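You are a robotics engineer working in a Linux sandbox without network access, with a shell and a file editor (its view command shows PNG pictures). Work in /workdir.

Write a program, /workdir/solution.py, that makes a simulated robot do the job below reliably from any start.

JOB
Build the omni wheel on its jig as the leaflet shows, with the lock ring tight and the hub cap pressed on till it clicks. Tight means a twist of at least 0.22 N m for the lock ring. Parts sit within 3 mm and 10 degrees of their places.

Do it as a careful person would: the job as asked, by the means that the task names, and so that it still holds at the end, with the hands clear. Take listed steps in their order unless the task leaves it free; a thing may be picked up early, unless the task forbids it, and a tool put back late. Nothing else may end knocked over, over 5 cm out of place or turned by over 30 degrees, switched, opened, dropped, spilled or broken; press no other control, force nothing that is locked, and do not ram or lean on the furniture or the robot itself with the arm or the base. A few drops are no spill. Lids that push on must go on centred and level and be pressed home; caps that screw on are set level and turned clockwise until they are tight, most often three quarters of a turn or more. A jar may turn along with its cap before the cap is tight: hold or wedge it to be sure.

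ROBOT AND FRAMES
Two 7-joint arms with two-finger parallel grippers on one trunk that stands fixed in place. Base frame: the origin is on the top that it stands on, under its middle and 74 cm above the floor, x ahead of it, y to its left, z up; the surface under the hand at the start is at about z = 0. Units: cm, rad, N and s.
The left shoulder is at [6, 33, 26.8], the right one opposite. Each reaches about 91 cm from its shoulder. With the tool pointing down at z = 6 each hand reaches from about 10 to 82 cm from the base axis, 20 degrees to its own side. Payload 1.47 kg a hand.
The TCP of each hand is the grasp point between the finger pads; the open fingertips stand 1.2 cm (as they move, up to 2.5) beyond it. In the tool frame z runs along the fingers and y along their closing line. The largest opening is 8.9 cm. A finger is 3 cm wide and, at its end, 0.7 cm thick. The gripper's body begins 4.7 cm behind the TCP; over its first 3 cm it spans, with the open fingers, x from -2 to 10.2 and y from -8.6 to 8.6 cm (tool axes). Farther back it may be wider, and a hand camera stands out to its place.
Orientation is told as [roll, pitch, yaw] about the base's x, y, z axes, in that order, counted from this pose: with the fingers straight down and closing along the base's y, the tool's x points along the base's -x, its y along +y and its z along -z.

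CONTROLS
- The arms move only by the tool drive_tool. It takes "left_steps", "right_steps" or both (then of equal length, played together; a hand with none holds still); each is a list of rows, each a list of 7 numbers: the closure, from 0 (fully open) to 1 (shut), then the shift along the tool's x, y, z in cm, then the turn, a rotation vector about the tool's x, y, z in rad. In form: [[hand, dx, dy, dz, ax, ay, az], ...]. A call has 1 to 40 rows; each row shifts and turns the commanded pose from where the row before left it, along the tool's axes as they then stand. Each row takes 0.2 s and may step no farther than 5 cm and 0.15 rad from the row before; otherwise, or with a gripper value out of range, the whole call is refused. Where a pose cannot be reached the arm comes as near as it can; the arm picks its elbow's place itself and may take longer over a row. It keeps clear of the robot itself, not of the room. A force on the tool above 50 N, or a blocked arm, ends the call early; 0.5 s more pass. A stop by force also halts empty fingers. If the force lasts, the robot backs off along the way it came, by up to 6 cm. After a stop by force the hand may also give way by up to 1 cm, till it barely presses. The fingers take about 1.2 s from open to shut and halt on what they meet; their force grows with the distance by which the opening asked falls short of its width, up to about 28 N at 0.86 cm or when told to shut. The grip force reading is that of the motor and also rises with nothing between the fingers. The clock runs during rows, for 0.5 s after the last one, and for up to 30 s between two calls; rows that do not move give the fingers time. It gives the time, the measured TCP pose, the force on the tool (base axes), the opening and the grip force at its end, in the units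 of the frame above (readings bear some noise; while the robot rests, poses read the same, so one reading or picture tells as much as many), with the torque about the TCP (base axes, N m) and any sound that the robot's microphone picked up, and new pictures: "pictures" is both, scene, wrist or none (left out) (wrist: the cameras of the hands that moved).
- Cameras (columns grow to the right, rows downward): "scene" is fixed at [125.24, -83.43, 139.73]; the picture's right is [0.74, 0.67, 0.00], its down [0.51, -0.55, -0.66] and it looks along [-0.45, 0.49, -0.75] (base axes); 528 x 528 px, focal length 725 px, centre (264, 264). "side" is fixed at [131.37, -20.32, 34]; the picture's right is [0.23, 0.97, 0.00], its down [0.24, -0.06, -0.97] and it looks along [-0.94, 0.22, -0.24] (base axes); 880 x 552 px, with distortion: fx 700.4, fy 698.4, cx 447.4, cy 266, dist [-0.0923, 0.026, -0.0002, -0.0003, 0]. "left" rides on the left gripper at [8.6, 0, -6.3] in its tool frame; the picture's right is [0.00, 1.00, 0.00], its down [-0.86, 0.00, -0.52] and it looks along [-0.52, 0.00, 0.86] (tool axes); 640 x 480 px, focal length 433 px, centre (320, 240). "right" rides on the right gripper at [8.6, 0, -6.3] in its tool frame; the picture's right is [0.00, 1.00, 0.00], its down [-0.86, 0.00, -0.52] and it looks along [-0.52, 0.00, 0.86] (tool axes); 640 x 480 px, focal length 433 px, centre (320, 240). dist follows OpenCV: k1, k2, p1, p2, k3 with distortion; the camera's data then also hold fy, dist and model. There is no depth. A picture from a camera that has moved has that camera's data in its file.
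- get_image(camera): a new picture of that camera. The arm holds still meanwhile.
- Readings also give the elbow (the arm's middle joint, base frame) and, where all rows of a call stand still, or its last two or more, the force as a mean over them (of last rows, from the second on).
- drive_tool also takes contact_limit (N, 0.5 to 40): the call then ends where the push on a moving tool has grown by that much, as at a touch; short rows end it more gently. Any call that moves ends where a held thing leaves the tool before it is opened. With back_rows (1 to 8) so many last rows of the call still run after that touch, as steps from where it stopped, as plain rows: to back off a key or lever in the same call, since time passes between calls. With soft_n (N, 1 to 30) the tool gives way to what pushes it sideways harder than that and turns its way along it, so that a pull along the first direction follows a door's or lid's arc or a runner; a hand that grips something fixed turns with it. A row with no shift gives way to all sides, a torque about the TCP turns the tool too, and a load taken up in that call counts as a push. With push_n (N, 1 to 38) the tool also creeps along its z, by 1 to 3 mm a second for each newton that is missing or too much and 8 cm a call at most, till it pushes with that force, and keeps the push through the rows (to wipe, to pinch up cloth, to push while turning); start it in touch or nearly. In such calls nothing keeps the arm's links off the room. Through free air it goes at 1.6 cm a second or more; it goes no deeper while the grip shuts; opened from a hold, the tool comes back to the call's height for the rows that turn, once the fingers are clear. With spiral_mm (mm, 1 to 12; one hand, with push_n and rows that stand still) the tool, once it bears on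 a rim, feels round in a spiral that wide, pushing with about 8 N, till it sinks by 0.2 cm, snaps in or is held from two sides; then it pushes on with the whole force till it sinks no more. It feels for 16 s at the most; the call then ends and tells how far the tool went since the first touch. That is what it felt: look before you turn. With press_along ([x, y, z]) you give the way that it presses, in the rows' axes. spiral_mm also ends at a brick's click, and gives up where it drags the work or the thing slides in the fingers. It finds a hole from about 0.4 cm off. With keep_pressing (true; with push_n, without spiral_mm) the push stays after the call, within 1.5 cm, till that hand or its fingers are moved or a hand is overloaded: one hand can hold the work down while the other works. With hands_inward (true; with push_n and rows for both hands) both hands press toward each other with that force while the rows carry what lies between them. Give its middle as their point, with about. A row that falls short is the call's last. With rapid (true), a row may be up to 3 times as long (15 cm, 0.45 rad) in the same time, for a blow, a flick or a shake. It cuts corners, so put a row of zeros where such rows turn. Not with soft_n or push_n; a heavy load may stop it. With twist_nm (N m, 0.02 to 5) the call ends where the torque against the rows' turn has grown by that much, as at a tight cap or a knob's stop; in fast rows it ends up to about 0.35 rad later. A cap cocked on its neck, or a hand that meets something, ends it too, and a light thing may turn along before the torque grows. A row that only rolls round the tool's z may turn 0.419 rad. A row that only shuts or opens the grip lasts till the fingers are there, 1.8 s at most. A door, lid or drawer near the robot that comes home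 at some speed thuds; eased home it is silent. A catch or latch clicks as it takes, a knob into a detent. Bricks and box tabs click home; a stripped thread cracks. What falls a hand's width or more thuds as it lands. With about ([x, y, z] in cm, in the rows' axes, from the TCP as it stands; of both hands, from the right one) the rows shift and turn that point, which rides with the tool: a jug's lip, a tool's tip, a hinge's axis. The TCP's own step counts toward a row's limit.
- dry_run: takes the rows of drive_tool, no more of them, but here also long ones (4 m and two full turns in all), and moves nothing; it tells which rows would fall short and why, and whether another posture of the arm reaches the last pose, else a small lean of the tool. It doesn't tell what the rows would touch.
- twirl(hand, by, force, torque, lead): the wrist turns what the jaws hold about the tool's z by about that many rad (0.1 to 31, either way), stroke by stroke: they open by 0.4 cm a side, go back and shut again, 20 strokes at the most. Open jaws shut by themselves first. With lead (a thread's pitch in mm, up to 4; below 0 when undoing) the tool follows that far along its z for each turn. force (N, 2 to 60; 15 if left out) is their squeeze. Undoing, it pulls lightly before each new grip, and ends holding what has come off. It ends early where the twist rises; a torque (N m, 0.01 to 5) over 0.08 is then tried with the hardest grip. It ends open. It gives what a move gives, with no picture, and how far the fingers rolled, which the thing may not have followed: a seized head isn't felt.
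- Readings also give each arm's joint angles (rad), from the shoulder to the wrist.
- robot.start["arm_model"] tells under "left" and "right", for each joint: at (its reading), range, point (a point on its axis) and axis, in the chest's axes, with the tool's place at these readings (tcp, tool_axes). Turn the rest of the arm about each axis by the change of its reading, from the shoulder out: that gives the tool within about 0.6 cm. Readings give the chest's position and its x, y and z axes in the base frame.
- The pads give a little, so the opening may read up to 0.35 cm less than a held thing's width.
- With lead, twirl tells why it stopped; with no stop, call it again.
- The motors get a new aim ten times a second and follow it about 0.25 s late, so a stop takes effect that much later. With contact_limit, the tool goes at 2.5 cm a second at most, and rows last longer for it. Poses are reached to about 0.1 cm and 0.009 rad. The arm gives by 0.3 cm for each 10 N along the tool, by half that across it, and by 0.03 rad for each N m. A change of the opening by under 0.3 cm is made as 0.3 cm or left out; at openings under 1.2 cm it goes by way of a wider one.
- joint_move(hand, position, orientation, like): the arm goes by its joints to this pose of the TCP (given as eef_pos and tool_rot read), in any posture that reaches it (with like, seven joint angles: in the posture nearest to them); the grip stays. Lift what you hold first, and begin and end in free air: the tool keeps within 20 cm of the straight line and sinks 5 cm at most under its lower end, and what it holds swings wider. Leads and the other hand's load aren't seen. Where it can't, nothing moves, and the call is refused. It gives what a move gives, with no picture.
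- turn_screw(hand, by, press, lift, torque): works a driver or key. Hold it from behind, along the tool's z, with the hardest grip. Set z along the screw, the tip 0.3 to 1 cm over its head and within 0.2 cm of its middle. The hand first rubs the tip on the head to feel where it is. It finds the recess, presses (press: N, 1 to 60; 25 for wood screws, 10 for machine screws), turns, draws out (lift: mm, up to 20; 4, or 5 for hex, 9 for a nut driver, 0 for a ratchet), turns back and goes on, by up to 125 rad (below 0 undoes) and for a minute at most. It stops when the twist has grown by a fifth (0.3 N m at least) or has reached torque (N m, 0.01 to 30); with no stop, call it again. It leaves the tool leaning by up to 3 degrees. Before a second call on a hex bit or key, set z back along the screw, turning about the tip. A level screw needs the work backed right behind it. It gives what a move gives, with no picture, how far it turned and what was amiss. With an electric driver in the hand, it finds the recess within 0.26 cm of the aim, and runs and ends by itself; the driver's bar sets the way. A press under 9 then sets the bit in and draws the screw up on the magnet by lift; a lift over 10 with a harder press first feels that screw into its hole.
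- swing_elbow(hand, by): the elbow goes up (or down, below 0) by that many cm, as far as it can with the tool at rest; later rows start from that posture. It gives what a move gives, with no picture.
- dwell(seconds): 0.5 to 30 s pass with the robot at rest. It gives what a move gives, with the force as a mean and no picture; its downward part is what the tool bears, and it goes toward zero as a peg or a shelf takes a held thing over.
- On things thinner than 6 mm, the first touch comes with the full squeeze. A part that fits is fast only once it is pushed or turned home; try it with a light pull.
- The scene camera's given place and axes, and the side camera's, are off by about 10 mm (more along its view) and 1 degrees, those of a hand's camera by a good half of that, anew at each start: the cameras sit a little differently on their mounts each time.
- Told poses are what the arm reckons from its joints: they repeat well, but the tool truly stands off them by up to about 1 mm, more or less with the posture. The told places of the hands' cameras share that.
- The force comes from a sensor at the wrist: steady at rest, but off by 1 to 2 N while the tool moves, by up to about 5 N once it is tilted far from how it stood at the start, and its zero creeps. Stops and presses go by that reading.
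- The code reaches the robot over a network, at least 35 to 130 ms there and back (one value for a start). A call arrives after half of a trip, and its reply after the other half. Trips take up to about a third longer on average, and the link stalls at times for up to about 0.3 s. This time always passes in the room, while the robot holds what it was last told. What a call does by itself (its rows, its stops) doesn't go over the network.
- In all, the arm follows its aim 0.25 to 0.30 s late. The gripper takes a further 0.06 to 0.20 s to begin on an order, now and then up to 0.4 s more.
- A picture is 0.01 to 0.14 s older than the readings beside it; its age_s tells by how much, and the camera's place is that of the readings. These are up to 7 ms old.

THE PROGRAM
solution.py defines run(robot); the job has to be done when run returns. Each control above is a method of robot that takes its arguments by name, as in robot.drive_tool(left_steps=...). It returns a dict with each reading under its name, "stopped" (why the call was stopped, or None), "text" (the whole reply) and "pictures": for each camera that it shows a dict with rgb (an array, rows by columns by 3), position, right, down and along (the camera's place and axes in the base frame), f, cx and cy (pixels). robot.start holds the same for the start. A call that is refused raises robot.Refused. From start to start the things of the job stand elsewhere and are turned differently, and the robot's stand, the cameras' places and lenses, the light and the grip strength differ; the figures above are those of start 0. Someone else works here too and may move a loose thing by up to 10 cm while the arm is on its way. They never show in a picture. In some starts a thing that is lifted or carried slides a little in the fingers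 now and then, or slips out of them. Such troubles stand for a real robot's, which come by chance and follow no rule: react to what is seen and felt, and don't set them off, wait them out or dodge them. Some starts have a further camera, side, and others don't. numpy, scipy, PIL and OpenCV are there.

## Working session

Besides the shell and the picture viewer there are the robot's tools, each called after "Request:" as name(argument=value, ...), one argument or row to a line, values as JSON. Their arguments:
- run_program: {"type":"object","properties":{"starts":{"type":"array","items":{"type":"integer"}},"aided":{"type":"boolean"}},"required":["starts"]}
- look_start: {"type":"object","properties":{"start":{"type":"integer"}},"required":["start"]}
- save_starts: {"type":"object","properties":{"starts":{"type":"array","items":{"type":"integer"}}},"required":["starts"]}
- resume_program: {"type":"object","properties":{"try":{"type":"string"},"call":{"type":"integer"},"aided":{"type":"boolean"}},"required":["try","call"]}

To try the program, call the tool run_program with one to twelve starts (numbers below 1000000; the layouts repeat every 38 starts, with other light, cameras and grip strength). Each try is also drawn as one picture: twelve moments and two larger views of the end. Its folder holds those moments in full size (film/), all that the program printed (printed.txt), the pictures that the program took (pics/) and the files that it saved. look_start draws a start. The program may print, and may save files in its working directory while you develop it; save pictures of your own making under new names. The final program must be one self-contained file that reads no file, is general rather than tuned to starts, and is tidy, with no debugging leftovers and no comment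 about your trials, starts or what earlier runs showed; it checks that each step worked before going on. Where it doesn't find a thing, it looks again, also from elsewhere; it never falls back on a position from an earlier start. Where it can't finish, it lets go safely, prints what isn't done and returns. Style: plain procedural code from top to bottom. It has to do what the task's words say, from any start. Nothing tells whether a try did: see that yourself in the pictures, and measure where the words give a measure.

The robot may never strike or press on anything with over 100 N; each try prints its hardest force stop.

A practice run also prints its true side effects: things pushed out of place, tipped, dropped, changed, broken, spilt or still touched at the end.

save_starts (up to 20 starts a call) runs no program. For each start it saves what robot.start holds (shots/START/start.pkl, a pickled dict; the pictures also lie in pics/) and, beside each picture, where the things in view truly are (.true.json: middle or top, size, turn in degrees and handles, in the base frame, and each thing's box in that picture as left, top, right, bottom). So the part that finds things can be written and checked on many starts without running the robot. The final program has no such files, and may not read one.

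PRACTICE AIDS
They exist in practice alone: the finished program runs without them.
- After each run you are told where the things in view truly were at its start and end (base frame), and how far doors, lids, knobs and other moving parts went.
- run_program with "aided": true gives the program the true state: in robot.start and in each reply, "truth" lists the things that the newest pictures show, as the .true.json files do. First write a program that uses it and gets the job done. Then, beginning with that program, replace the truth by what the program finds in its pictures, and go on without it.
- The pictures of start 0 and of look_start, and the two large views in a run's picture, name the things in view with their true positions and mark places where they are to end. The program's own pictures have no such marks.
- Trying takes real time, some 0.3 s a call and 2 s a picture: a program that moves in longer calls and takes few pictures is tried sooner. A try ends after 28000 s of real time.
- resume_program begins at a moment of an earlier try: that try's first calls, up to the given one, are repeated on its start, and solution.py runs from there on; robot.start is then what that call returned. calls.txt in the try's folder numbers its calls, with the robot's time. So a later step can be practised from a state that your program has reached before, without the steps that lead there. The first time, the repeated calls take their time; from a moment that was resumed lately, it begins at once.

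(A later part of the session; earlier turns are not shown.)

```bash
cd /workdir; sed -n 1,300p src/g_job.py
```

```text
# ---------------------------------------------------------------- handling parts

PARTS = {"hub": 1, "grooved plate": 1, "roller": 6, "cover plate": 1, "lock ring": 1, "hub cap": 1}
# width in the fingers, opening round it, height of the fingertips over the part's origin, turn of the tool against the part
GRIP = {"hub": (2.8, 5.4, 1.6, np.pi / 6), "grooved plate": (6.8, 8.2, 0.15, np.pi / 2), "roller": (2.67, 4.0, -0.3, 0.0),
        "cover plate": (4.28, 6.0, 0.55, 0.0), "lock ring": (4.55, 6.2, 0.25, 0.0), "hub cap": (2.76, 4.5, 0.4, 0.0)}
ROUND = {"hub": (4.38, 0.6), "lock ring": (4.55, 0.56), "hub cap": (2.76, 0.56)}  # width and height of the band that is gripped after a fall
PLATE_BY_RIM = (4.8, 6.2, 0.3, np.pi / 2)  # leaning fingers reach the rim round the plate's hole with their corners
# heights of the part's origin where it first meets the wheel and where it is home, and the part that it is aimed by
SEAT = {"hub": (JIG_POST, JIG_SEAT, "jig"), "grooved plate": (8.1, 3.7, "hub"), "roller": (5.3, 4.3, "grooved plate"),
        "cover plate": (8.1, 4.6, "grooved plate"), "lock ring": (8.1, 6.9, "cover plate"), "hub cap": (8.1, 8.0, "lock ring")}
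HOME = {"lock ring": 6.0, "hub cap": 7.4}
STRUCK = {"grooved plate": "hub", "roller": "roller", "cover plate": "roller"}  # what a part may knock loose as it falls
PITCH = 0.15
TWIST = 0.35  # N m, safely above the 0.22 that counts as tight
ROLLER_DROP = 0.7  # the spokes keep the fingers from going lower
CANT = 0.22
HOVER = 9.0
DIRECT = {"hub": 0.35, "grooved plate": 0.0, "roller": 0.45, "cover plate": 0.25, "lock ring": 0.0, "hub cap": 0.25}  # greatest lean for building


def grip_of(kind, tilt):
    return PLATE_BY_RIM if kind == "grooved plate" and tilt else GRIP[kind]


def holds(kind, tilt):
    """Poses of the tool, in the part's frame, that grip it with the fingers leaning by this much."""
    width, _, tips, first = grip_of(kind, tilt)
    corner = 1.5 * np.sign(tilt)
    middling = np.clip(0.45 / np.tan(2 * abs(tilt) + 1e-6), -0.3, 1.2)  # keeps the line of contact well inside the pads
    lean = shift(x=-np.sign(tilt) * middling) @ leaning(tilt) @ shift(x=corner, z=-tip_reach(width))
    step = SIXTH if kind == "cover plate" else PERIOD[kind] or np.pi / 6
    return [shift(z=tips, yaw=first + yaw) @ DOWN @ lean for yaw in np.arange(0, 2 * np.pi - 0.01, step)]


def upright_lean(load):
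    """The lean of the tool at which a load so held stands upright."""
    return np.arctan2(load[0, 2], -load[2, 2])


def righting_holds(kind, pose):
    """Holds on a round part in any attitude, with the closing line level, so that leaning the tool turns the part upright."""
    width, height = ROUND[kind]
    centre, axis = apply(pose, (0, 0, height)), pose[:3, 2]
    room = centre[2] - lowest(kind, pose) - 0.12
    deep = np.clip(room - 0.3, 0.3, 0.6)
    for yaw in COMPASS if abs(axis[2]) > 0.97 else np.arctan2(axis[1], axis[0]) + np.array([0, np.pi]):
        for lean in (0.0, 0.25, -0.25, 0.5, -0.5, 0.75, 1.05):
            aside = np.sign(lean) * np.clip(1.5 - (room - deep * np.cos(lean)) / max(abs(np.sin(lean)), 0.01), -0.3, 1.25)
            hold = np.linalg.inv(pose) @ shift(*centre, yaw) @ DOWN @ leaning(lean) @ shift(x=aside, z=deep - tip_reach(width))
            needed = upright_lean(np.linalg.inv(hold))
            left = abs(needed - np.clip(needed, -0.5, 1.05))
            yield 8 * max(left - 0.45, 0) + 6 * (left > 1.7) + 2 * abs(lean), (width, width + 1.7), [hold], False


def grips(kind, pose):
    """The ways to take a part, the best first: (cost, width and opening, holds, whether it can be built in so held)."""
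    if kind in ROUND and not resting(kind, pose) and (kind != "hub" or pose[2, 2] < 0.9):
        return sorted(righting_holds(kind, pose), key=lambda grip: grip[0])
    tilts = (0.0, 0.1, -0.1, 0.2, -0.2, 0.3, -0.3, 0.4, -0.4, 0.5, -0.5, 0.6, -0.6, 0.75, -0.75, 0.9, 1.05)
    return [(8 * abs(tilt), grip_of(kind, tilt)[:2], holds(kind, tilt), abs(tilt) <= DIRECT[kind] and resting(kind, pose))
            for tilt in tilts if kind != "grooved plate" or not 0 < abs(tilt) < 0.45]


def seats(kind, cant=0.0):
    """The poses at which the part may be let go on the wheel; a roller may be canted toward the hub, and the hand with it."""
    _, height, under = SEAT[kind]
    base = BUILT[under][1]
    if kind == "roller":
        weight = np.exp(1j * SIXTH * np.arange(6))  # the loose plate tips if its load is more lopsided than one roller
        lopsided = np.abs(weight + sum(weight[k] for k in range(6) if ("roller", k) in BUILT))
        empty = [k for k in range(6) if ("roller", k) not in BUILT]
        empty = [k for k in empty if lopsided[k] < 1.1] or empty
        return [bay(k) @ frame((0, 0, ROLLER_DROP + 2.2 * cant), spin(0, -cant) @ spin(2, turn)) for k in empty for turn in (0, np.pi)]
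    return [shift(*base[:2, 3], height, heading(base) + yaw) for yaw in np.arange(0, 2 * np.pi - 0.01, PERIOD[kind] or np.pi / 12)]


def bay(k):
    plate = BUILT["grooved plate"][1]
    return shift(*plate[:2, 3], SEAT["roller"][1], heading(plate) + k * SIXTH) @ shift(x=ROLLER_ORBIT, yaw=np.pi / 2)


def way_down(hand, kind, hold, targets, height, ignore):
    """The easiest of these targets to bring a part down to from this far above: (cost, postures, target)."""
    extra = hand_balls(GRIP[kind][0] + 1.0, (kind, np.linalg.inv(hold)))
    options = [(*posture(hand, [lift(target, z) @ target @ hold for z in (height, height / 2, 0)], extra, ignore, -0.5), target)
               for target in targets]
    return min(options, key=lambda option: option[0])


def way_to_seat(hand, kind, hold):
    height = SEAT[kind][0] + (6 if kind in ("hub", "roller") else 4) - seats(kind)[0][2, 3]
    cost, postures, seat = way_down(hand, kind, hold, seats(kind), height, obstacles("built"))
    if postures is None and kind == "roller":
        cost, postures, seat = way_down(hand, kind, hold, seats(kind, CANT), height, obstacles("built"))
        cost += 3.5
    return cost, postures, seat


def plan_grip(kind, pose, variety):
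    """The best way to take the part: (hand, hold, width and opening, postures, whether it can go straight on to the wheel).

    With variety, ways that cost up to so much more get their chance too.
    """
    furnish(kind, pose)
    back = frame(HOVER / 2 * (np.eye(3) if kind in ROUND else pose)[:3, 2]) @ pose
    passes = [[], obstacles("loose")]
    if not resting(kind, pose):
        under, low = ([name for name in obstacles("built") if ROOM[name][-1, 3] < level]
                      for level in (lowest(kind, pose) + 0.5, apply(pose, middle_of(kind))[2]))
        most = low + [name for name in obstacles("built") if name[1] != "hub"]
        passes = [under] + [some + obstacles("loose") for some in (under, low, most)]
    best = (np.inf, None)
    for ignore in passes:
        for price, jaws, options, buildable in grips(kind, pose):
            for hand in NOW["ready"] if price < best[0] else ():
                ways = [(*posture(hand, [at @ hold for at in (shift(z=HOVER / 2) @ back, back, pose)], hand_balls(jaws[1]), ignore, -0.6), hold)
                        for hold in options]
                cost, postures, hold = min(ways, key=lambda way: way[0] + DICE.uniform(0, variety))
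                if postures is not None:
                    onward = min(way_to_seat(hand, kind, hold)[0], 9) if buildable else 9 * resting(kind, pose)
                    cost += price + onward + DICE.uniform(0, variety) + (hand != NOW["busy"]) + NOW[hand]["setbacks"]
                    best = min(best, (cost, (hand, hold, jaws, postures, onward < 9)), key=lambda option: option[0])
        if best[1]:
            NOW["busy"] = best[1][0]
            return best[1]
    raise Trouble("no hand reaches it")


def take(kind, guess, variety):
    """Looks at the part, grips it and lifts it. Gives the hand and whether it can go straight on to the wheel."""
    hand, _, (_, wide), postures, _ = plan_grip(kind, guess, variety)
    travel(hand, postures, wide)
    first = look(hand)
    note(first)
    pose = locate(first, kind, guess)
    if pose is None:
        raise Trouble("it is not where it seemed to be")
    hand, hold, (width, wide), postures, direct = plan_grip(kind, pose, variety)
    travel(hand, postures, wide)
    glide(hand, shift(z=4.5) @ pose @ hold)
    second = look(hand)
    screens = hiding()
    pose, _ = fit_round([first, second], kind, pose, freedom(kind, 1.0, 1.0, 0.0, 0.2), screens, (14, 9, 5, 3, 2.5))
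    for level in np.array([0.0, BOARD_TOP]) + ROLLER_R * (kind == "roller"):
        if abs(pose[2, 3] - level) < 0.4:
            pose = shift(z=level - pose[2, 3]) @ pose
    pose, share = fit([second], kind, pose, freedom(kind, 1.0, 0.0, 0.0, 0.2), screens, (12, 8, 5, 3, 2.5))
    if share < SURE[kind]:
        note(second)
        raise Trouble("it has been moved")
    goal = pose @ hold
    glide(hand, shift(z=4.5) @ goal)
    if glide(hand, goal, contact_limit=5) and tool(hand)[2, 3] > goal[2, 3] + 0.3:
        raise Trouble("the fingers met something")
    set_jaws(hand, width - 1.3)
    shot = look(hand)
    pose, share = fit([shot], kind, pose, freedom(kind, 0.5, 0.0, 0.0, 0.1), screens, (12, 8, 5, 3, 2.5))
    if abs(opening(hand) - width) > 0.35 or share < 0.8 * SURE[kind]:
        raise Trouble("the grip is not right")
    forget(kind, pose)
    NOW[hand]["load"] = (kind, np.linalg.inv(tool(hand)) @ pose)
    NOW[hand]["gripped"] = (NOW[hand]["load"][1], *seen_in_hand(hand, shot))
    NOW["origin"] = pose
    rise(hand, HOVER)
    return hand, direct


def seen_in_hand(hand, shot, enough=0.0):
    """The load's pose in the tool's frame as the picture shows it, and how well it shows.

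    It is looked for further along the pads until enough of its outline shows.
    """
    kind, load = NOW[hand]["load"]
    slack = [0.5, 0.05, 0.5, 0.01, 0.2, 0.01]
    best = fit([shot], kind, tool(hand) @ load, slack, (), (5, 3, 2.5), about=tool(hand))
    for _ in range(60):
        if best[1] < enough:
            slid = tool(hand) @ nudge(DICE.uniform((-0.4, 0, -0.3, 0, -0.15, 0), (0.4, 0, 1.0, 0, 0.15, 0)))
            best = max(best, fit([shot], kind, slid @ load, slack, (), (12, 8, 5, 3, 2.5), about=slid), key=lambda item: item[1])
    return np.linalg.inv(tool(hand)) @ best[0], best[1]


def check_load(hand, shot):
    """Corrects the load's pose by what it has slid since it was gripped; gives the tool's pose in the part's frame.

    A picture tells little along the line of sight, so a change along it counts as a slide downward as far as it can.
    """
    kind, (load, before, usual) = NOW[hand]["load"][0], NOW[hand]["gripped"]
    after, share = seen_in_hand(hand, shot, 0.8 * usual)
    if share < 0.62 * usual:
        raise Trouble("it has shifted in the fingers")
    change = between(before, after)
    sight = apply(np.linalg.inv(before), EYE[:3, 3])
    sight /= np.linalg.norm(sight)
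    change[:3] -= sight * np.clip(change[:2] @ sight[:2] / (sight[:2] @ sight[:2]), -0.35, 0.35)
    change[3:] *= np.linalg.norm(change[3:]) > (0.1 if kind == "roller" else 0.05)
    NOW[hand]["load"] = (kind, load @ nudge(change))
    return np.linalg.inv(load @ nudge(change))


def load_at(hand):
    return tool(hand) @ NOW[hand]["load"][1]


def let_go(hand, height):
    kind, pose = NOW[hand]["load"][0], load_at(hand)
    set_jaws(hand, opening(hand) + (0.75 if kind == "roller" else 1.1))
    NOW[hand]["load"] = None
    glide(hand, lift(pose, height) @ NOW[hand]["aim"])
    return pose


def put_down(hand):
    """Lowers the held part till it stands and lets go of it."""
    kind = NOW[hand]["load"][0]
    for height, pace, force in ((1.5, 0.5, 4), (-0.4, 0.2, 3)):
        if glide(hand, shift(z=height - lowest(kind, load_at(hand))) @ tool(hand), pace=pace, contact_limit=force):
            break
    remember(kind, let_go(hand, HOVER))


def free_spots(kind, here):
    """Free spots between things that are known to stand on the table, the handiest first."""
    furnish(sure=0.7)
    jig = BUILT["jig"][1]
    marks = [NOW["origin"], jig, shift(14, -33), shift(14, 33)] + [pose for seen in SEEN.values() for score, pose in seen if score > 1.8]
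    spots = DICE.dirichlet(np.full(len(marks), 1.5 / len(marks)), 600) @ np.array([mark[:3, 3] for mark in marks])
    spots[:, 2] = 0.5
    gaps = [gap_to(faces, spots[:, None], 0) - 4 * (name in ("leaflet", *HANDS)) for name, faces in ROOM.items()]
    spare = np.min(gaps + [np.linalg.norm(spots, axis=1) - 12], 0) - np.linalg.norm(corners_of(kind)[:, :2], axis=1).max()
    cost = np.linalg.norm(spots - jig[:3, 3], axis=1) + 0.3 * np.linalg.norm(spots - here[:3, 3], axis=1) + 8 * np.maximum(4 - spare, 0)
    furnish()
    chosen = []
    for i in np.argsort(cost):
        if spare[i] > 0.8 and all(np.linalg.norm(spots[i, :2] - other) > 2.5 for other in chosen):
            chosen.append(spots[i, :2])
    return chosen[:40]


def set_aside(hand):
    """Stands the held part, as nearly upright as may be, on a free spot from which a hand can bring it to the wheel."""
    kind, load = NOW[hand]["load"]
    hold, plain = np.linalg.inv(load), holds(kind, 0.0)[0]
    lean = upright_lean(load)
    if abs(lean - np.clip(lean, -0.5, 1.05)) > 1.8:  # it can't even be stood on its edge, so it is laid down flat
        lean = wrap(lean + np.pi)
    spots = free_spots(kind, load_at(hand))
    builders = [other for other in NOW["ready"] if way_to_seat(other, kind, plain)[0] < 7]
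    for lean in dict.fromkeys(np.clip(lean, [-0.75, -0.5, -0.3], [1.05, 0.85, 0.6])):
        rest = DOWN @ leaning(lean) @ load
        rest[:3, 3] = 0
        fingers = apply(rest @ hold, np.vstack(finger_shapes(opening(hand))))
        rest[2, 3] = -min(lowest(kind, rest), fingers[:, 2].min())
        for x, y in spots:
            cost, postures, target = way_down(hand, kind, hold, [shift(x, y, 0, yaw) @ rest for yaw in COMPASS], HOVER, ())
            uprights = [shift(x, y, ROLLER_R * (kind == "roller"), heading(target) + yaw) for yaw in (0, np.pi)]
            if cost < 3 + 3 * abs(lean) and any(way_down(other, kind, plain, uprights, HOVER, ())[0] < 3.5 for other in builders):
                travel(hand, postures)
                glide(hand, shift(z=3.8) @ target @ hold)
                return put_down(hand)
    raise Trouble("there is no free spot for it")


def retrieve(kind, guess, variety):
    """Finds a part that has fallen or lies askew and, unless it stands well on the table, stands it there."""
    pose = examine(kind, guess)
    forget(kind, pose)
    remember(kind, pose)
    if resting(kind, pose):
        return
    hand, hold, (width, wide), postures, _ = plan_grip(kind, pose, variety)
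    ROOM["loose", kind] = prism(pose, corners_of(kind))
    travel(hand, postures, wide)
    if glide(hand, tool_at(hand, postures[1]), contact_limit=5):
        raise Trouble("the fingers met something")
    glide(hand, pose @ hold, pace=0.25, contact_limit=4)
    set_jaws(hand, width - 1.3)
    if abs(opening(hand) - width) > 0.4:
        raise Trouble("the grip is not right")
    forget(kind, pose)
    NOW[hand]["load"] = (kind, np.linalg.inv(tool(hand)) @ pose)
    hold, axis = np.linalg.inv(NOW[hand]["load"][1]), BUILT["hub" if "hub" in BUILT else "jig"][1]
    if apart(pose, axis) < 1.2 and pose[2, 2] > 0.7 and kind != "roller":  # cocked, it would draw the hub up with it
        glide(hand, shift(*axis[:2, 3], pose[2, 3] + 0.4, heading(pose)) @ hold, contact_limit=8)
    elif "plate" in kind and pose[2, 2] < 0.7:
        glide(hand, pose @ shift(z=1.5) @ hold, contact_limit=8)
    if glide(hand, shift(z=HOVER + 1) @ tool(hand), contact_limit=12):
        remember(kind, let_go(hand, 3))
        raise Trouble("it is caught on something")
    set_aside(hand)


# ---------------------------------------------------------------- building

def remeasure(shots, name, extra=()):
    """Measures a part on the jig anew; the hub and the plates have some play and may have turned."""
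    kind, pose = BUILT[name]
```

```bash
cd /workdir; sed -n 301,560p src/g_job.py
```

```text
    screens = hiding(name) + list(extra)
    best = (0.6 * SURE[kind], pose)
    for turn in (0.0, 0.06, -0.06, 0.12, -0.12) if PERIOD[kind] == SIXTH else (0.0,):
        found, share = fit(shots, kind, pose @ shift(yaw=turn), freedom(kind, 0.3, 0.0, 0.0, 0.1), screens, (7, 4, 3, 2.5))
        if share > best[0] and apart(found, pose) < 0.35:
            best = (share + 0.05, found)
    BUILT[name] = (kind, best[1])
    for k in range(6):
        if ("roller", k) in BUILT:
            BUILT["roller", k] = ("roller", bay(k))


def go_over_seat(hand, kind, hold):
    furnish()
    _, postures, seat = way_to_seat(hand, kind, hold)
    if postures is None:
        raise Blocked("the hand can't reach the seat")
    travel(hand, postures)
    return seat


def bring(hand):
    """Carries the held part to its seat and lowers it till it stands. Gives the seat."""
    kind, load = NOW[hand]["load"]
    mouth, height, under = SEAT[kind]
    seat = go_over_seat(hand, kind, np.linalg.inv(load))
    for _ in range(3):
        shot = look(hand)
        hold = check_load(hand, shot)
        remeasure([shot], under, pieces(kind, load_at(hand), 1.05))
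        seat = min(seats(kind) + seats(kind, CANT), key=lambda other: np.linalg.norm(between(seat, other)))
        above = shift(z=mouth + 0.7 - seat[2, 3]) @ seat
        glide(hand, above @ hold, contact_limit=8)
        hold = check_load(hand, look(hand))
        glide(hand, above @ hold, contact_limit=8)
        if kind == "roller":
            glide(hand, seat @ hold, pace=0.3, contact_limit=4)
        else:
            glide(hand, shift(z=-0.4) @ seat @ hold, pace=0.25, contact_limit=4)
            if load_at(hand)[2, 3] > height + (0.2 if kind == "lock ring" else 0.45):
                press(hand, 6, spiral_mm=4)
        if kind == "lock ring" and load_at(hand)[2, 3] < height - 0.3:
            NOW[hand]["load"] = (kind, turned_over(kind, NOW[hand]["load"][1]))
            raise Trouble("the thread doesn't take it this way up")
        if load_at(hand)[2, 3] < seat[2, 3] + (0.2 if kind == "roller" else 0.45):
            return seat
        rise(hand, mouth + 4 - load_at(hand)[2, 3])
    raise Trouble("it doesn't go on")


def press(hand, force, **options):
    down = tool(hand)[:3, :3].T @ [0, 0, -1]
    drive(hand, [[NOW[hand]["closure"]] + [0.0] * 6] * 6, push_n=force, press_along=down.tolist(), **options)


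def judge(shots, name, kind, seat):
    """Where the pictures show the part near its seat (None if they don't), and whether it is home."""
    slack = freedom(kind, 0.5, 0.5, 0.1 * (kind != "hub cap"), 0.1)  # the cap is too round to show a lean
    pose, share = fit(shots, kind, seat, slack, hiding(name), (12, 7, 4, 3, 2.5))
    if share < 0.6 * SURE[kind]:
        return None, False
    off = between(seat, pose)
    return pose, np.linalg.norm(off[:2]) < 0.35 and off[2] + 1.5 * np.linalg.norm(off[3:5]) < 0.3 and abs(off[5]) < 0.2


def inspect(kind):
    """Looks over the wheel from three sides and notes which parts of this kind are home, and which lie askew on it."""
    _, height, under = SEAT[kind]
    height = HOME.get(kind, height)
    shots = views_round((*BUILT[under][1][:2, 3], height + 1), 20)
    if kind == "roller":
        remeasure(shots, under)
    base = BUILT[under][1]
    spots = {(kind, k): bay(k) for k in range(6)} if kind == "roller" else {kind: shift(*base[:2, 3], height, heading(base))}
    for name, seat in spots.items():
        pose, home = judge(shots, name, kind, seat)
        was_home = BUILT.pop(name, None)
        if home:
            BUILT[name] = (kind, seat if kind == "roller" else shift(*pose[:2, 3], height, heading(pose)))
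        elif was_home or pose is not None:
            remember(kind, seat)


def screw_on(hand, seat):
    """Runs the lock ring down in long strokes and tightens it; tells whether it came tight."""
    width, hold = GRIP["lock ring"][0], holds("lock ring", 0.0)[0]
    set_jaws(hand, width + 1.2)
    if not NOW[hand]["load"]:
        seat = go_over_seat(hand, "lock ring", hold)
        glide(hand, seat @ hold)
    NOW[hand]["load"] = None
    rolls = np.linspace(-2.8, 2.8, 15)
    sweep = np.c_[np.tile(joints(hand)[:6], (len(rolls), 1)), SIDE[hand] * rolls]
    make_room(hand, sweep)
    barred = rolls[leeway(hand, sweep, hand_balls(width + 1.2), obstacles("built")) < 0.3]
    first = barred[barred < roll(hand)].max(initial=-3.2) + 0.4
    last = barred[barred > roll(hand)].min(initial=3.2) - 0.4

    def roll_to(angle, **options):
        turn = angle - roll(hand)
        steps = int(abs(turn) / 0.4) + 1
        rows = [[NOW[hand]["closure"], 0, 0, 0, 0, 0, turn / steps] for _ in range(steps)]
        lead = PITCH * turn / (2 * np.pi) if options else 0.0
        rows.insert(steps // 2, [NOW[hand]["closure"], 0, 0, lead, 0, 0, 0])
        NOW[hand]["aim"] = NOW[hand]["aim"] @ shift(z=lead, yaw=turn)
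        return drive(hand, rows, **options)

    def new_grip(angle):
        set_jaws(hand, width + 1.2)
        roll_to(angle)
        glide(hand, shift(*seat[:2, 3], HOME["lock ring"] + 0.15, heading(NOW[hand]["aim"] @ DOWN)) @ hold)

    left = 2 * np.pi * ((seat[2, 3] - HOME["lock ring"]) / PITCH - 0.6)
    while left > 0.1 and last - first > 1:
        new_grip(first)
        set_jaws(hand, width - 1.3)
        if roll_to(min(last, first + left), twist_nm=0.2):
            break
        left -= last - first
    for _ in range(8):
        new_grip((first + last) / 2)
        stopped = order("twirl", hand=hand, by=6.3, force=20, torque=TWIST, lead=10 * PITCH)
        if "rose to the torque" in str(stopped):
            break
    set_jaws(hand, width + 1.6)
    rise(hand, 6)
    return "rose to the torque" in str(stopped)


def tighten(hand, seat):
    """Screws the lock ring on and gives its pose. It isn't pulled at, for the whole wheel might come with it.

    Only a ring that spins freely on the cover plate is given up as loose: it lies the wrong way up.
    """
    for _ in range(3):
        try:
            tight = screw_on(hand, seat)
            inspect("lock ring")
            if count("lock ring"):
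                return BUILT["lock ring"][1] if tight else turned_over(*BUILT.pop("lock ring"))
        except Trouble as trouble:
            print(f"lock ring: {trouble}")
            recover()
    raise Trouble("the lock ring doesn't come tight on its seat")


def press_on(hand, seat):
    """Presses the hub cap home, in the fingers first and then, if it hasn't clicked, with their tips."""
    for force in (10, 16):
        if "snap" not in NOW["heard"]:
            press(hand, force)
    let_go(hand, 6)
    if "snap" not in NOW["heard"]:
        set_jaws(hand, 0.0)
        tips = shift(*seat[:2, 3], seat[2, 3] + CAP_HIGH + tip_reach(0.0), heading(tool(hand) @ DOWN)) @ DOWN
        glide(hand, shift(z=1.0) @ tips)
        glide(hand, shift(z=-1.0) @ tips, pace=0.25, contact_limit=4)
        press(hand, 30)
        rise(hand, 6)
    if "snap" in NOW["heard"]:
        BUILT["hub cap"] = ("hub cap", shift(*seat[:2, 3], HOME["hub cap"]))


def build_in(hand):
    """Puts the held part on its seat and gives the seat. The lock ring stays in the fingers, to be screwed on."""
    kind, NOW["heard"] = NOW[hand]["load"][0], ""
    seat = bring(hand)
    if kind == "hub cap":
        press_on(hand, seat)
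    elif kind != "lock ring":
        let_go(hand, 6)
    return seat


def recover():
    """Leaves both hands empty and above the things on the table."""
    for hand in HANDS:
        for step in (set_aside, put_down):
            if NOW[hand]["load"] and opening(hand) > OPEN * (1 - NOW[hand]["closure"]) + 0.6:
                with contextlib.suppress(Trouble):
                    rise(hand, max(0.1, 10 - load_at(hand)[2, 3]))
                    step(hand)
        if NOW[hand]["load"]:
            remember(NOW[hand]["load"][0], frame((*load_at(hand)[:2, 3], ASKEW), load_at(hand)[:3, :3]))
            NOW[hand]["load"] = None
            order("dwell", seconds=2)
        if tool(hand)[2, 3] < 11:
            with contextlib.suppress(Trouble):
                set_jaws(hand, min(OPEN, opening(hand) + 1))
                rise(hand, 13 - tool(hand)[2, 3])


def count(kind):
    return sum(other == kind for other, _ in BUILT.values())


def due():
    """The kinds of part that are still to go on, in their order."""
    return [kind for kind, number in PARTS.items() if count(kind) < number]


def mount(kind):
    """Fetches one part of this kind and builds it in, trying again where a step fails."""
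    before = count(kind)
    for hand in HANDS:
        NOW[hand]["setbacks"] = 0
    for attempt, guess in zip(range(24), places(kind)):
        direct, seat = False, None
        try:
            if resting(kind, guess):
                hand, direct = take(kind, guess, 0.3 * attempt)
                if direct:
                    seat = build_in(hand)
                else:
                    set_aside(hand)
            else:
                retrieve(kind, guess, 0.3 * attempt)
                if kind in STRUCK:
                    inspect(STRUCK[kind])
        except Trouble as trouble:
            print(f"{kind}: {trouble}")
            if isinstance(trouble, Blocked):
                NOW[NOW["busy"]]["setbacks"] += 5
            else:
                doubt(kind, guess)
            recover()
        if kind == "lock ring" and seat is not None:
            seat = tighten(hand, seat)
        elif kind != "lock ring" and direct and count(kind) == before:
            inspect(kind)
        if count(kind) > before:
            SEEN[kind] = [(score, pose) for score, pose in SEEN[kind] if kind == "roller" and resting(kind, pose)]
        elif seat is not None:
            print(f"{kind}: it isn't home")
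            remember(kind, seat)
        if count(kind) > before or due()[0] != kind:
            return
    raise Trouble(f"the {kind} could not be put on")


def run(robot):
    try:
        survey(robot)
        for _ in range(3 * sum(PARTS.values())):
            if due():
                mount(due()[0])
    except Trouble as trouble:
        print(f"Stopped: {trouble}.")
    recover()
    for hand in HANDS:
        if tool(hand)[2, 3] < 20:
            with contextlib.suppress(Trouble):
                rise(hand, 22 - tool(hand)[2, 3])
    print(f"Not put on: {', '.join(due())}." if due() else "The wheel is built.")
```

Request:
run_program(
  starts=[10,22,2,4,5,6,12,19,32,33,34,35],
  aided=true,
)

```text
start 10: the program ran to its end; ended at 1190 s after 564 calls; force stops 0; side effects: none; picture: runs/034_start10/film.png
truly, at the start (base frame, cm): wheel hub middle [10.4, -10.3, 2.8], turned 113.0 degrees; grooved plate middle [15.3, 6.7, 0.5], turned -4.0 degrees; cover plate middle [40.4, 2.5, 0.7], turned 3.0 degrees; roller middle [20.6, -43.0, 2.4], turned -180.0 degrees; roller middle [20.6, -51.0, 2.4], turned 0.0 degrees; roller middle [25.6, -43.0, 2.4], turned -180.0 degrees; roller middle [25.6, -51.0, 2.4], turned 0.0 degrees; roller middle [30.6, -43.0, 2.4], turned -180.0 degrees; roller middle [30.7, -51.0, 2.4], turned -180.0 degrees; lock ring middle [32.8, -33.4, 0.6], turned 67.0 degrees; hub cap middle [10.5, -52.7, 0.8], turned 21.0 degrees; wheel leaflet middle [49.2, -30.2, 13.3], turned -92.0 degrees; roller board middle [25.6, -47.0, 0.7], turned -90.0 degrees
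truly, at the end (base frame, cm): wheel hub middle [21.5, -25.0, 5.3], turned 146.0 degrees; grooved plate middle [21.5, -25.0, 4.2], turned 27.0 degrees; cover plate middle [21.5, -25.0, 5.3], turned 27.0 degrees; roller middle [21.2, -30.2, 4.3], turned -94.0 degrees; roller middle [17.1, -22.2, 4.3], turned -33.0 degrees; roller middle [21.8, -19.9, 4.3], turned -94.0 degrees; roller middle [26.1, -22.7, 4.3], turned 27.0 degrees; roller middle [16.8, -27.3, 4.3], turned 26.0 degrees; roller middle [25.7, -27.8, 4.3], turned -33.0 degrees; lock ring middle [21.5, -25.0, 6.5], turned -13.0 degrees; hub cap middle [21.5, -25.0, 8.2], turned 128.0 degrees; wheel leaflet middle [49.2, -30.2, 13.3], turned -92.0 degrees; roller board middle [25.6, -47.0, 0.7], turned -90.0 degrees
[423] lock ring: the grip is not right
[560] The wheel is built.

start 22: the program ran to its end; ended at 816 s after 495 calls; force stops 0; side effects: none; picture: runs/034_start22/film.png
truly, at the start (base frame, cm): wheel hub middle [15.7, -22.5, 2.8], turned 40.0 degrees; grooved plate middle [22.4, 3.0, 0.5], turned -41.0 degrees; cover plate middle [27.3, 24.9, 0.7], turned 105.0 degrees; roller middle [24.6, -35.2, 2.4], turned 173.0 degrees; roller middle [23.6, -43.1, 2.4], turned -7.0 degrees; roller middle [29.6, -35.8, 2.4], turned 173.0 degrees; roller middle [28.6, -43.7, 2.4], turned -7.0 degrees; roller middle [34.6, -36.4, 2.4], turned 173.0 degrees; roller middle [33.6, -44.3, 2.4], turned 173.0 degrees; lock ring middle [46.9, -42.5, 0.6], turned -171.0 degrees; hub cap middle [31.4, -26.1, 0.8], turned 34.0 degrees; wheel leaflet middle [53.5, -13.4, 13.3], turned -97.0 degrees; roller board middle [29.1, -39.8, 0.7], turned -97.0 degrees
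truly, at the end (base frame, cm): wheel hub middle [31.5, -15.0, 5.3], turned 85.0 degrees; grooved plate middle [31.5, -15.0, 4.2], turned -33.0 degrees; cover plate middle [31.5, -15.0, 5.3], turned 86.0 degrees; roller middle [35.9, -17.8, 4.3], turned 146.0 degrees; roller middle [31.2, -20.2, 4.3], turned -93.0 degrees; roller middle [31.8, -9.8, 4.3], turned -92.0 degrees; roller middle [26.9, -17.3, 4.3], turned 27.0 degrees; roller middle [36.1, -12.6, 4.3], turned -153.0 degrees; roller middle [27.2, -12.1, 4.3], turned -33.0 degrees; lock ring middle [31.5, -15.0, 6.5], turned -146.0 degrees; hub cap middle [31.5, -15.0, 8.2], turned 51.0 degrees; wheel leaflet middle [53.5, -13.4, 13.3], turned -97.0 degrees; roller board middle [29.2, -39.8, 0.7], turned -97.0 degrees
[495] The wheel is built.

start 2: the program ran to its end; ended at 774 s after 501 calls; force stops 0; side effects: none; picture: runs/034_start2/film.png
truly, at the start (base frame, cm): wheel hub middle [37.5, -22.6, 2.8], turned -166.0 degrees; grooved plate middle [16.4, 8.9, 0.5], turned 93.0 degrees; cover plate middle [35.3, 16.6, 0.7], turned 51.0 degrees; roller middle [25.3, -40.9, 2.4], turned 169.0 degrees; roller middle [23.7, -48.7, 2.4], turned -11.0 degrees; roller middle [30.2, -41.9, 2.4], turned 169.0 degrees; roller middle [28.6, -49.7, 2.4], turned -11.0 degrees; roller middle [35.1, -42.8, 2.4], turned 169.0 degrees; roller middle [33.6, -50.7, 2.4], turned 169.0 degrees; lock ring middle [10.1, -23.8, 0.6], turned 73.0 degrees; hub cap middle [7.8, -8.4, 0.8], turned -58.0 degrees; wheel leaflet middle [55.6, -22.2, 13.3], turned -91.0 degrees; roller board middle [29.4, -45.8, 0.7], turned -101.0 degrees
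truly, at the end (base frame, cm): wheel hub middle [26.5, -20.0, 5.3], turned -153.0 degrees; grooved plate middle [26.5, -20.0, 4.2], turned 86.0 degrees; cover plate middle [26.5, -20.0, 5.3], turned 26.0 degrees; roller middle [26.1, -25.2, 4.3], turned 85.0 degrees; roller middle [22.1, -17.1, 4.3], turned -33.0 degrees; roller middle [30.8, -22.9, 4.3], turned -34.0 degrees; roller middle [31.1, -17.7, 4.3], turned -154.0 degrees; roller middle [21.8, -22.2, 4.3], turned -154.0 degrees; roller middle [26.8, -14.8, 4.3], turned -94.0 degrees; lock ring middle [26.5, -20.0, 6.5], turned 100.0 degrees; hub cap middle [26.5, -20.0, 8.2], turned -43.0 degrees; wheel leaflet middle [55.6, -22.2, 13.3], turned -91.0 degrees; roller board middle [29.2, -45.7, 0.7], turned -101.0 degrees
[501] The wheel is built.

start 4: the program ran to its end; ended at 884 s after 542 calls; force stops 0; side effects: none; picture: runs/034_start4/film.png
truly, at the start (base frame, cm): wheel hub middle [40.8, -27.7, 2.8], turned -114.0 degrees; grooved plate middle [17.9, -14.1, 0.5], turned -102.0 degrees; cover plate middle [36.4, -6.1, 0.7], turned -96.0 degrees; roller middle [27.6, -50.5, 2.4], turned 164.0 degrees; roller middle [25.3, -58.1, 2.4], turned -16.0 degrees; roller middle [32.4, -51.9, 2.4], turned 164.0 degrees; roller middle [30.1, -59.5, 2.4], turned -16.0 degrees; roller middle [37.2, -53.3, 2.4], turned 164.0 degrees; roller middle [35.0, -61.0, 2.4], turned 164.0 degrees; lock ring middle [26.3, -39.8, 0.6], turned 118.0 degrees; hub cap middle [17.7, -40.4, 0.8], turned 94.0 degrees; wheel leaflet middle [56.8, -35.1, 13.3], turned -91.0 degrees; roller board middle [31.3, -55.7, 0.7], turned -106.0 degrees
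truly, at the end (base frame, cm): wheel hub middle [31.5, -25.0, 5.3], turned -95.0 degrees; grooved plate middle [31.5, -25.0, 4.1], turned -98.0 degrees; cover plate middle [31.5, -25.0, 5.3], turned -98.0 degrees; roller middle [30.8, -30.1, 4.3], turned -98.0 degrees; roller middle [35.7, -28.2, 4.3], turned 142.0 degrees; roller middle [26.8, -27.0, 4.3], turned -158.0 degrees; roller middle [27.4, -21.9, 4.3], turned 143.0 degrees; roller middle [32.2, -19.9, 4.3], turned -98.0 degrees; roller middle [36.3, -23.1, 4.3], turned 22.0 degrees; lock ring middle [31.5, -25.0, 6.5], turned 86.0 degrees; hub cap middle [31.5, -25.0, 8.2], turned 141.0 degrees; wheel leaflet middle [56.8, -35.1, 13.3], turned -91.0 degrees; roller board middle [31.2, -55.7, 0.7], turned -107.0 degrees
[41] hub: no hand reaches it
[482] hub cap: joint_move was refused: it found no way there; nothing moved
[501] hub cap: joint_move was refused: it found no way there; nothing moved
[538] The wheel is built.

start 5: the program ran to its end; ended at 678 s after 459 calls; force stops 0; side effects: none; picture: runs/034_start5/film.png
truly, at the start (base frame, cm): wheel hub middle [41.2, -18.1, 2.8], turned 141.0 degrees; grooved plate middle [70.7, 11.4, 0.5], turned 45.0 degrees; cover plate middle [78.4, -14.2, 0.7], turned -116.0 degrees; roller middle [33.9, -0.1, 2.4], turned 64.0 degrees; roller middle [26.8, 3.4, 2.4], turned -116.0 degrees; roller middle [31.8, -4.6, 2.4], turned 64.0 degrees; roller middle [24.6, -1.1, 2.4], turned -116.0 degrees; roller middle [29.6, -9.1, 2.4], turned 64.0 degrees; roller middle [22.4, -5.7, 2.4], turned 64.0 degrees; lock ring middle [25.1, -18.1, 0.6], turned -146.0 degrees; hub cap middle [54.0, 9.2, 0.8], turned 125.0 degrees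; wheel leaflet middle [42.4, -33.9, 13.3], turned -180.0 degrees; roller board middle [28.2, -2.9, 0.7], turned 154.0 degrees
truly, at the end (base frame, cm): wheel hub middle [50.0, -6.5, 5.3], turned 176.0 degrees; grooved plate middle [50.0, -6.5, 4.2], turned -4.0 degrees; cover plate middle [50.0, -6.5, 5.3], turned 56.0 degrees; roller middle [52.4, -11.2, 4.3], turned 116.0 degrees; roller middle [52.9, -2.2, 4.3], turned 56.0 degrees; roller middle [47.8, -1.8, 4.3], turned -64.0 degrees; roller middle [47.1, -10.8, 4.3], turned 56.0 degrees; roller middle [55.3, -6.9, 4.3], turned -4.0 degrees; roller middle [44.9, -6.1, 4.3], turned 176.0 degrees; lock ring middle [50.0, -6.5, 6.5], turned -137.0 degrees; hub cap middle [50.0, -6.5, 8.2], turned 111.0 degrees; roller board middle [28.3, -2.7, 0.7], turned 154.0 degrees; wheel leaflet middle [42.4, -33.9, 13.3], turned -180.0 degrees
[459] The wheel is built.

start 6: the program ran to its end; ended at 822 s after 504 calls; force stops 0; side effects: none; picture: runs/034_start6/film.png
truly, at the start (base frame, cm): wheel hub middle [18.8, -10.2, 2.8], turned 81.0 degrees; grooved plate middle [10.3, 13.9, 0.5], turned 111.0 degrees; cover plate middle [32.0, 3.1, 0.7], turned -66.0 degrees; roller middle [15.6, -42.9, 2.4], turned -168.0 degrees; roller middle [17.2, -50.7, 2.4], turned 12.0 degrees; roller middle [20.5, -41.8, 2.4], turned -168.0 degrees; roller middle [22.1, -49.7, 2.4], turned 12.0 degrees; roller middle [25.4, -40.8, 2.4], turned -168.0 degrees; roller middle [27.0, -48.7, 2.4], turned -168.0 degrees; lock ring middle [28.6, -30.9, 0.6], turned -22.0 degrees; hub cap middle [16.8, -24.1, 0.8], turned -113.0 degrees; wheel leaflet middle [54.7, -16.1, 13.3], turned -89.0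 degrees; roller board middle [21.3, -45.8, 0.7], turned -78.0 degrees
truly, at the end (base frame, cm): wheel hub middle [26.5, -15.0, 5.3], turned 86.0 degrees; grooved plate middle [26.5, -15.0, 4.2], turned 86.0 degrees; cover plate middle [26.5, -15.0, 5.3], turned -94.0 degrees; roller middle [26.2, -20.2, 4.3], turned -94.0 degrees; roller middle [26.9, -9.7, 4.3], turned -94.0 degrees; roller middle [22.2, -12.1, 4.3], turned -33.0 degrees; roller middle [21.8, -17.2, 4.3], turned 26.0 degrees; roller middle [30.8, -17.8, 4.3], turned -34.0 degrees; roller middle [31.2, -12.6, 4.3], turned -154.0 degrees; lock ring middle [26.5, -15.0, 6.5], turned -42.0 degrees; hub cap middle [26.5, -15.0, 8.2], turned -99.0 degrees; wheel leaflet middle [54.7, -16.1, 13.3], turned -89.0 degrees; roller board middle [21.7, -45.7, 0.7], turned -78.0 degrees
[80] grooved plate: no hand reaches it
[99] grooved plate: it has been moved
[143] roller: no free way for the left arm
[504] The wheel is built.

start 12: the program ran to its end; ended at 799 s after 506 calls; force stops 0; side effects: none; picture: runs/034_start12/film.png
truly, at the start (base frame, cm): wheel hub middle [21.2, -20.8, 2.8], turned -5.0 degrees; grooved plate middle [36.2, 20.9, 0.5], turned -98.0 degrees; cover plate middle [27.8, -2.1, 0.7], turned -72.0 degrees; roller middle [27.7, -35.8, 2.4], turned 163.0 degrees; roller middle [25.3, -43.4, 2.4], turned -17.0 degrees; roller middle [32.5, -37.2, 2.4], turned 163.0 degrees; roller middle [30.1, -44.8, 2.4], turned -17.0 degrees; roller middle [37.3, -38.6, 2.4], turned 163.0 degrees; roller middle [35.0, -46.3, 2.4], turned 163.0 degrees; lock ring middle [7.6, -46.9, 0.6], turned 46.0 degrees; hub cap middle [46.3, -29.5, 0.8], turned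 -67.0 degrees; wheel leaflet middle [60.8, -23.7, 13.3], turned -89.0 degrees
truly, at the end (base frame, cm): wheel hub middle [31.5, -20.0, 5.3], turned 26.0 degrees; grooved plate middle [31.5, -20.0, 4.2], turned -155.0 degrees; cover plate middle [31.5, -20.0, 5.3], turned -95.0 degrees; roller middle [26.8, -22.1, 4.3], turned -155.0 degrees; roller middle [27.3, -17.0, 4.3], turned 145.0 degrees; roller middle [31.0, -25.2, 4.3], turned 85.0 degrees; roller middle [35.8, -23.0, 4.3], turned 145.0 degrees; roller middle [32.0, -14.8, 4.3], turned 85.0 degrees; roller middle [36.2, -17.9, 4.3], turned 25.0 degrees; lock ring middle [31.5, -20.0, 6.5], turned -171.0 degrees; hub cap middle [31.5, -20.0, 8.2], turned -40.0 degrees; roller board middle [31.3, -41.0, 0.7], turned -107.0 degrees; wheel leaflet middle [60.8, -23.7, 13.3], turned -89.0 degrees
[506] The wheel is built.

start 19: the program ran to its end; ended at 958 s after 569 calls; force stops 0; side effects: none; picture: runs/034_start19/film.png
truly, at the start (base frame, cm): wheel hub middle [16.8, -4.5, 2.8], turned 77.0 degrees; grooved plate middle [24.1, 16.8, 0.5], turned -89.0 degrees; cover plate middle [33.3, -1.8, 0.7], turned -34.0 degrees; roller middle [22.4, -37.6, 2.4], turned 143.0 degrees; roller middle [17.5, -44.0, 2.4], turned -37.0 degrees; roller middle [26.4, -40.7, 2.4], turned 143.0 degrees; roller middle [21.5, -47.0, 2.4], turned -37.0 degrees; roller middle [30.3, -43.7, 2.4], turned 143.0 degrees; roller middle [25.5, -50.1, 2.4], turned 143.0 degrees; lock ring middle [6.1, -22.9, 0.6], turned 100.0 degrees; hub cap middle [40.4, -23.4, 0.8], turned -23.0 degrees; wheel leaflet middle [56.2, -33.6, 13.3], turned -87.0 degrees; roller board middle [23.9,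 -43.8, 0.7], turned -127.0 degrees
truly, at the end (base frame, cm): wheel hub middle [26.5, -20.0, 5.3], turned 86.0 degrees; grooved plate middle [26.5, -20.0, 4.2], turned -95.0 degrees; cover plate middle [26.5, -20.0, 5.3], turned -35.0 degrees; roller middle [26.1, -25.2, 4.3], turned 85.0 degrees; roller middle [21.8, -22.2, 4.3], turned 25.0 degrees; roller middle [26.9, -14.9, 4.3], turned 85.0 degrees; roller middle [22.2, -17.0, 4.3], turned -34.0 degrees; roller middle [30.8, -23.0, 4.3], turned 145.0 degrees; roller middle [31.2, -17.7, 4.3], turned 25.0 degrees; lock ring middle [26.5, -20.0, 6.5], turned 96.0 degrees; hub cap middle [26.5, -20.0, 8.2], turned -37.0 degrees; roller board middle [23.9, -43.8, 0.7], turned -127.0 degrees; wheel leaflet middle [56.2, -33.6, 13.3], turned -87.0 degrees
[245] roller: joint_move was refused: it found no way there; nothing moved
[306] roller: the grip is not right
[357] roller: joint_move was refused: it found no way there; nothing moved
[564] The wheel is built.

start 32: the program ran to its end; ended at 705 s after 463 calls; force stops 0; side effects: none; picture: runs/034_start32/film.png
truly, at the start (base frame, cm): wheel hub middle [40.9, -23.5, 2.8], turned 86.0 degrees; grooved plate middle [27.7, -6.0, 0.5], turned 162.0 degrees; cover plate middle [48.2, -1.8, 0.7], turned 53.0 degrees; roller middle [24.5, -45.5, 2.4], turned 176.0 degrees; roller middle [23.8, -53.5, 2.4], turned -4.0 degrees; roller middle [29.5, -45.9, 2.4], turned 176.0 degrees; roller middle [28.8, -53.8, 2.4], turned -4.0 degrees; roller middle [34.5, -46.3, 2.4], turned 176.0 degrees; roller middle [33.9, -54.2, 2.4], turned 176.0 degrees; lock ring middle [42.2, -42.9, 0.6], turned -105.0 degrees; hub cap middle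 [29.5, -69.3, 0.8], turned -170.0 degrees; wheel leaflet middle [60.8, -37.2, 13.3], turned -89.0 degrees
truly, at the end (base frame, cm): wheel hub middle [31.5, -30.0, 5.3], turned 85.0 degrees; grooved plate middle [31.5, -30.0, 4.1], turned 144.0 degrees; cover plate middle [31.5, -30.0, 5.3], turned 24.0 degrees; roller middle [35.7, -33.1, 4.3], turned 144.0 degrees; roller middle [26.7, -32.1, 4.3], turned -155.0 degrees; roller middle [32.0, -24.8, 4.3], turned 84.0 degrees; roller middle [27.3, -27.0, 4.3], turned -36.0 degrees; roller middle [36.2, -27.9, 4.3], turned 24.0 degrees; roller middle [30.9, -35.1, 4.3], turned -96.0 degrees; lock ring middle [31.5, -30.0, 6.5], turned -103.0 degrees; hub cap middle [31.5, -30.0, 8.2], turned -107.0 degrees; roller board middle [29.3, -49.9, 0.7], turned -94.0 degrees; wheel leaflet middle [60.8, -37.2, 13.3], turned -89.0 degrees
[463] The wheel is built.

start 33: the program ran to its end; ended at 1120 s after 672 calls; force stops 0; side effects: none; picture: runs/034_start33/film.png
truly, at the start (base frame, cm): wheel hub middle [15.0, 8.8, 2.8], turned 9.0 degrees; grooved plate middle [-4.3, 15.8, 0.5], turned 52.0 degrees; cover plate middle [19.2, 26.2, 0.7], turned -153.0 degrees; roller middle [46.5, -17.3, 2.4], turned -148.0 degrees; roller middle [50.6, -24.2, 2.4], turned 32.0 degrees; roller middle [50.7, -14.7, 2.4], turned -148.0 degrees; roller middle [54.9, -21.5, 2.4], turned 32.0 degrees; roller middle [55.0, -12.1, 2.4], turned -148.0 degrees; roller middle [59.2, -18.9, 2.4], turned -148.0 degrees; lock ring middle [42.5, 7.1, 0.6], turned 163.0 degrees; hub cap middle [19.7, -24.8, 0.8], turned -158.0 degrees; roller board middle [52.8, -18.1, 0.7], turned -58.0 degrees; wheel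 leaflet middle [55.3, 18.3, 13.3], turned -45.0 degrees
truly, at the end (base frame, cm): wheel hub middle [29.3, 1.1, 5.3], turned 10.0 degrees; grooved plate middle [29.4, 1.1, 4.1], turned 129.0 degrees; cover plate middle [29.4, 1.0, 5.3], turned -171.0 degrees; roller middle [24.2, 0.3, 4.3], turned 9.0 degrees; roller middle [27.5, -3.7, 4.3], turned -111.0 degrees; roller middle [31.3, 5.9, 4.3], turned 68.0 degrees; roller middle [26.2, 5.1, 4.3], turned 129.0 degrees; roller middle [34.6, 1.8, 4.3], turned -171.0 degrees; roller middle [32.6, -3.1, 4.3], turned 129.0 degrees; lock ring middle [29.3, 1.1, 6.5], turned 176.0 degrees; hub cap middle [29.3, 1.1, 8.2], turned -130.0 degrees; wheel leaflet middle [55.3, 18.3, 13.3], turned -45.0 degrees; roller board middle [52.8, -18.1, 0.7], turned -58.0 degrees
[96] grooved plate: it is not where it seemed to be
[97] grooved plate: no free way for the right arm
[230] grooved plate: no free way for the left arm
[672] The wheel is built.

start 34: the program ran to its end; ended at 715 s after 469 calls; force stops 0; side effects: none; picture: runs/034_start34/film.png
truly, at the start (base frame, cm): wheel hub middle [42.2, -30.2, 2.8], turned -128.0 degrees; grooved plate middle [22.0, 11.5, 0.5], turned -73.0 degrees; cover plate middle [52.0, 15.4, 0.7], turned 161.0 degrees; roller middle [18.1, -43.4, 2.4], turned -146.0 degrees; roller middle [22.4, -50.1, 2.4], turned 34.0 degrees; roller middle [22.2, -40.6, 2.4], turned -146.0 degrees; roller middle [26.6, -47.4, 2.4], turned 34.0 degrees; roller middle [26.4, -37.9, 2.4], turned -146.0 degrees; roller middle [30.8, -44.5, 2.4], turned -146.0 degrees; lock ring middle [22.2, -6.1, 0.6], turned -84.0 degrees; hub cap middle [43.6, -44.4, 0.8],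 turned -98.0 degrees; wheel leaflet middle [64.8, -18.7, 13.3], turned -90.0 degrees
truly, at the end (base frame, cm): wheel hub middle [36.5, -15.0, 5.3], turned -94.0 degrees; grooved plate middle [36.5, -15.0, 4.1], turned -95.0 degrees; cover plate middle [36.5, -15.0, 5.3], turned 145.0 degrees; roller middle [40.7, -17.9, 4.3], turned -35.0 degrees; roller middle [36.1, -20.1, 4.3], turned -95.0 degrees; roller middle [32.3, -12.0, 4.3], turned -36.0 degrees; roller middle [41.2, -12.8, 4.3], turned 26.0 degrees; roller middle [37.0, -9.8, 4.3], turned 85.0 degrees; roller middle [31.8, -17.1, 4.3], turned 25.0 degrees; lock ring middle [36.5, -15.0, 6.5], turned -143.0 degrees; hub cap middle [36.5, -15.0, 8.2], turned -54.0 degrees; wheel leaflet middle [64.8, -18.7, 13.3], turned -90.0 degrees; roller board middle [24.3, -44.0, 0.7], turned -56.0 degrees
[76] grooved plate: no free way for the left arm
[469] The wheel is built.

start 35: the program ran to its end; ended at 809 s after 510 calls; force stops 0; side effects: none; picture: runs/034_start35/film.png
truly, at the start (base frame, cm): wheel hub middle [25.8, -13.4, 2.8], turned -164.0 degrees; grooved plate middle [-4.7, 14.7, 0.5], turned -140.0 degrees; cover plate middle [18.0, 24.6, 0.7], turned -72.0 degrees; roller middle [39.6, -17.7, 2.4], turned -138.0 degrees; roller middle [44.9, -23.8, 2.4], turned 42.0 degrees; roller middle [43.4, -14.4, 2.4], turned -138.0 degrees; roller middle [48.6, -20.4, 2.4], turned 42.0 degrees; roller middle [47.1, -11.1, 2.4], turned -138.0 degrees; roller middle [52.4, -17.0, 2.4], turned -138.0 degrees; lock ring middle [16.1, -20.0, 0.6], turned 71.0 degrees; hub cap middle [45.7, 0.5, 0.8], turned 104.0 degrees; wheel leaflet middle [54.4, 16.1,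 13.3], turned -40.0 degrees; roller board middle [46.0, -17.4, 0.7], turned -48.0 degrees
truly, at the end (base frame, cm): wheel hub middle [25.8, 4.6, 5.3], turned -170.0 degrees; grooved plate middle [25.8, 4.6, 4.1], turned -50.0 degrees; cover plate middle [25.8, 4.6, 5.3], turned -51.0 degrees; roller middle [23.9, -0.3, 4.3], turned 70.0 degrees; roller middle [29.1, 0.6, 4.3], turned -50.0 degrees; roller middle [20.7, 3.7, 4.3], turned 10.0 degrees; roller middle [27.6, 9.5, 4.3], turned -110.0 degrees; roller middle [22.5, 8.7, 4.3], turned -50.0 degrees; roller middle [30.9, 5.5, 4.3], turned 10.0 degrees; lock ring middle [25.8, 4.6, 6.5], turned 76.0 degrees; hub cap middle [25.8, 4.6, 8.2], turned 87.0 degrees; wheel leaflet middle [54.4, 16.1, 13.3], turned -40.0 degrees; roller board middle [46.0, -17.4, 0.7], turned -48.0 degrees
[95] grooved plate: it is not where it seemed to be
[510] The wheel is built.
```

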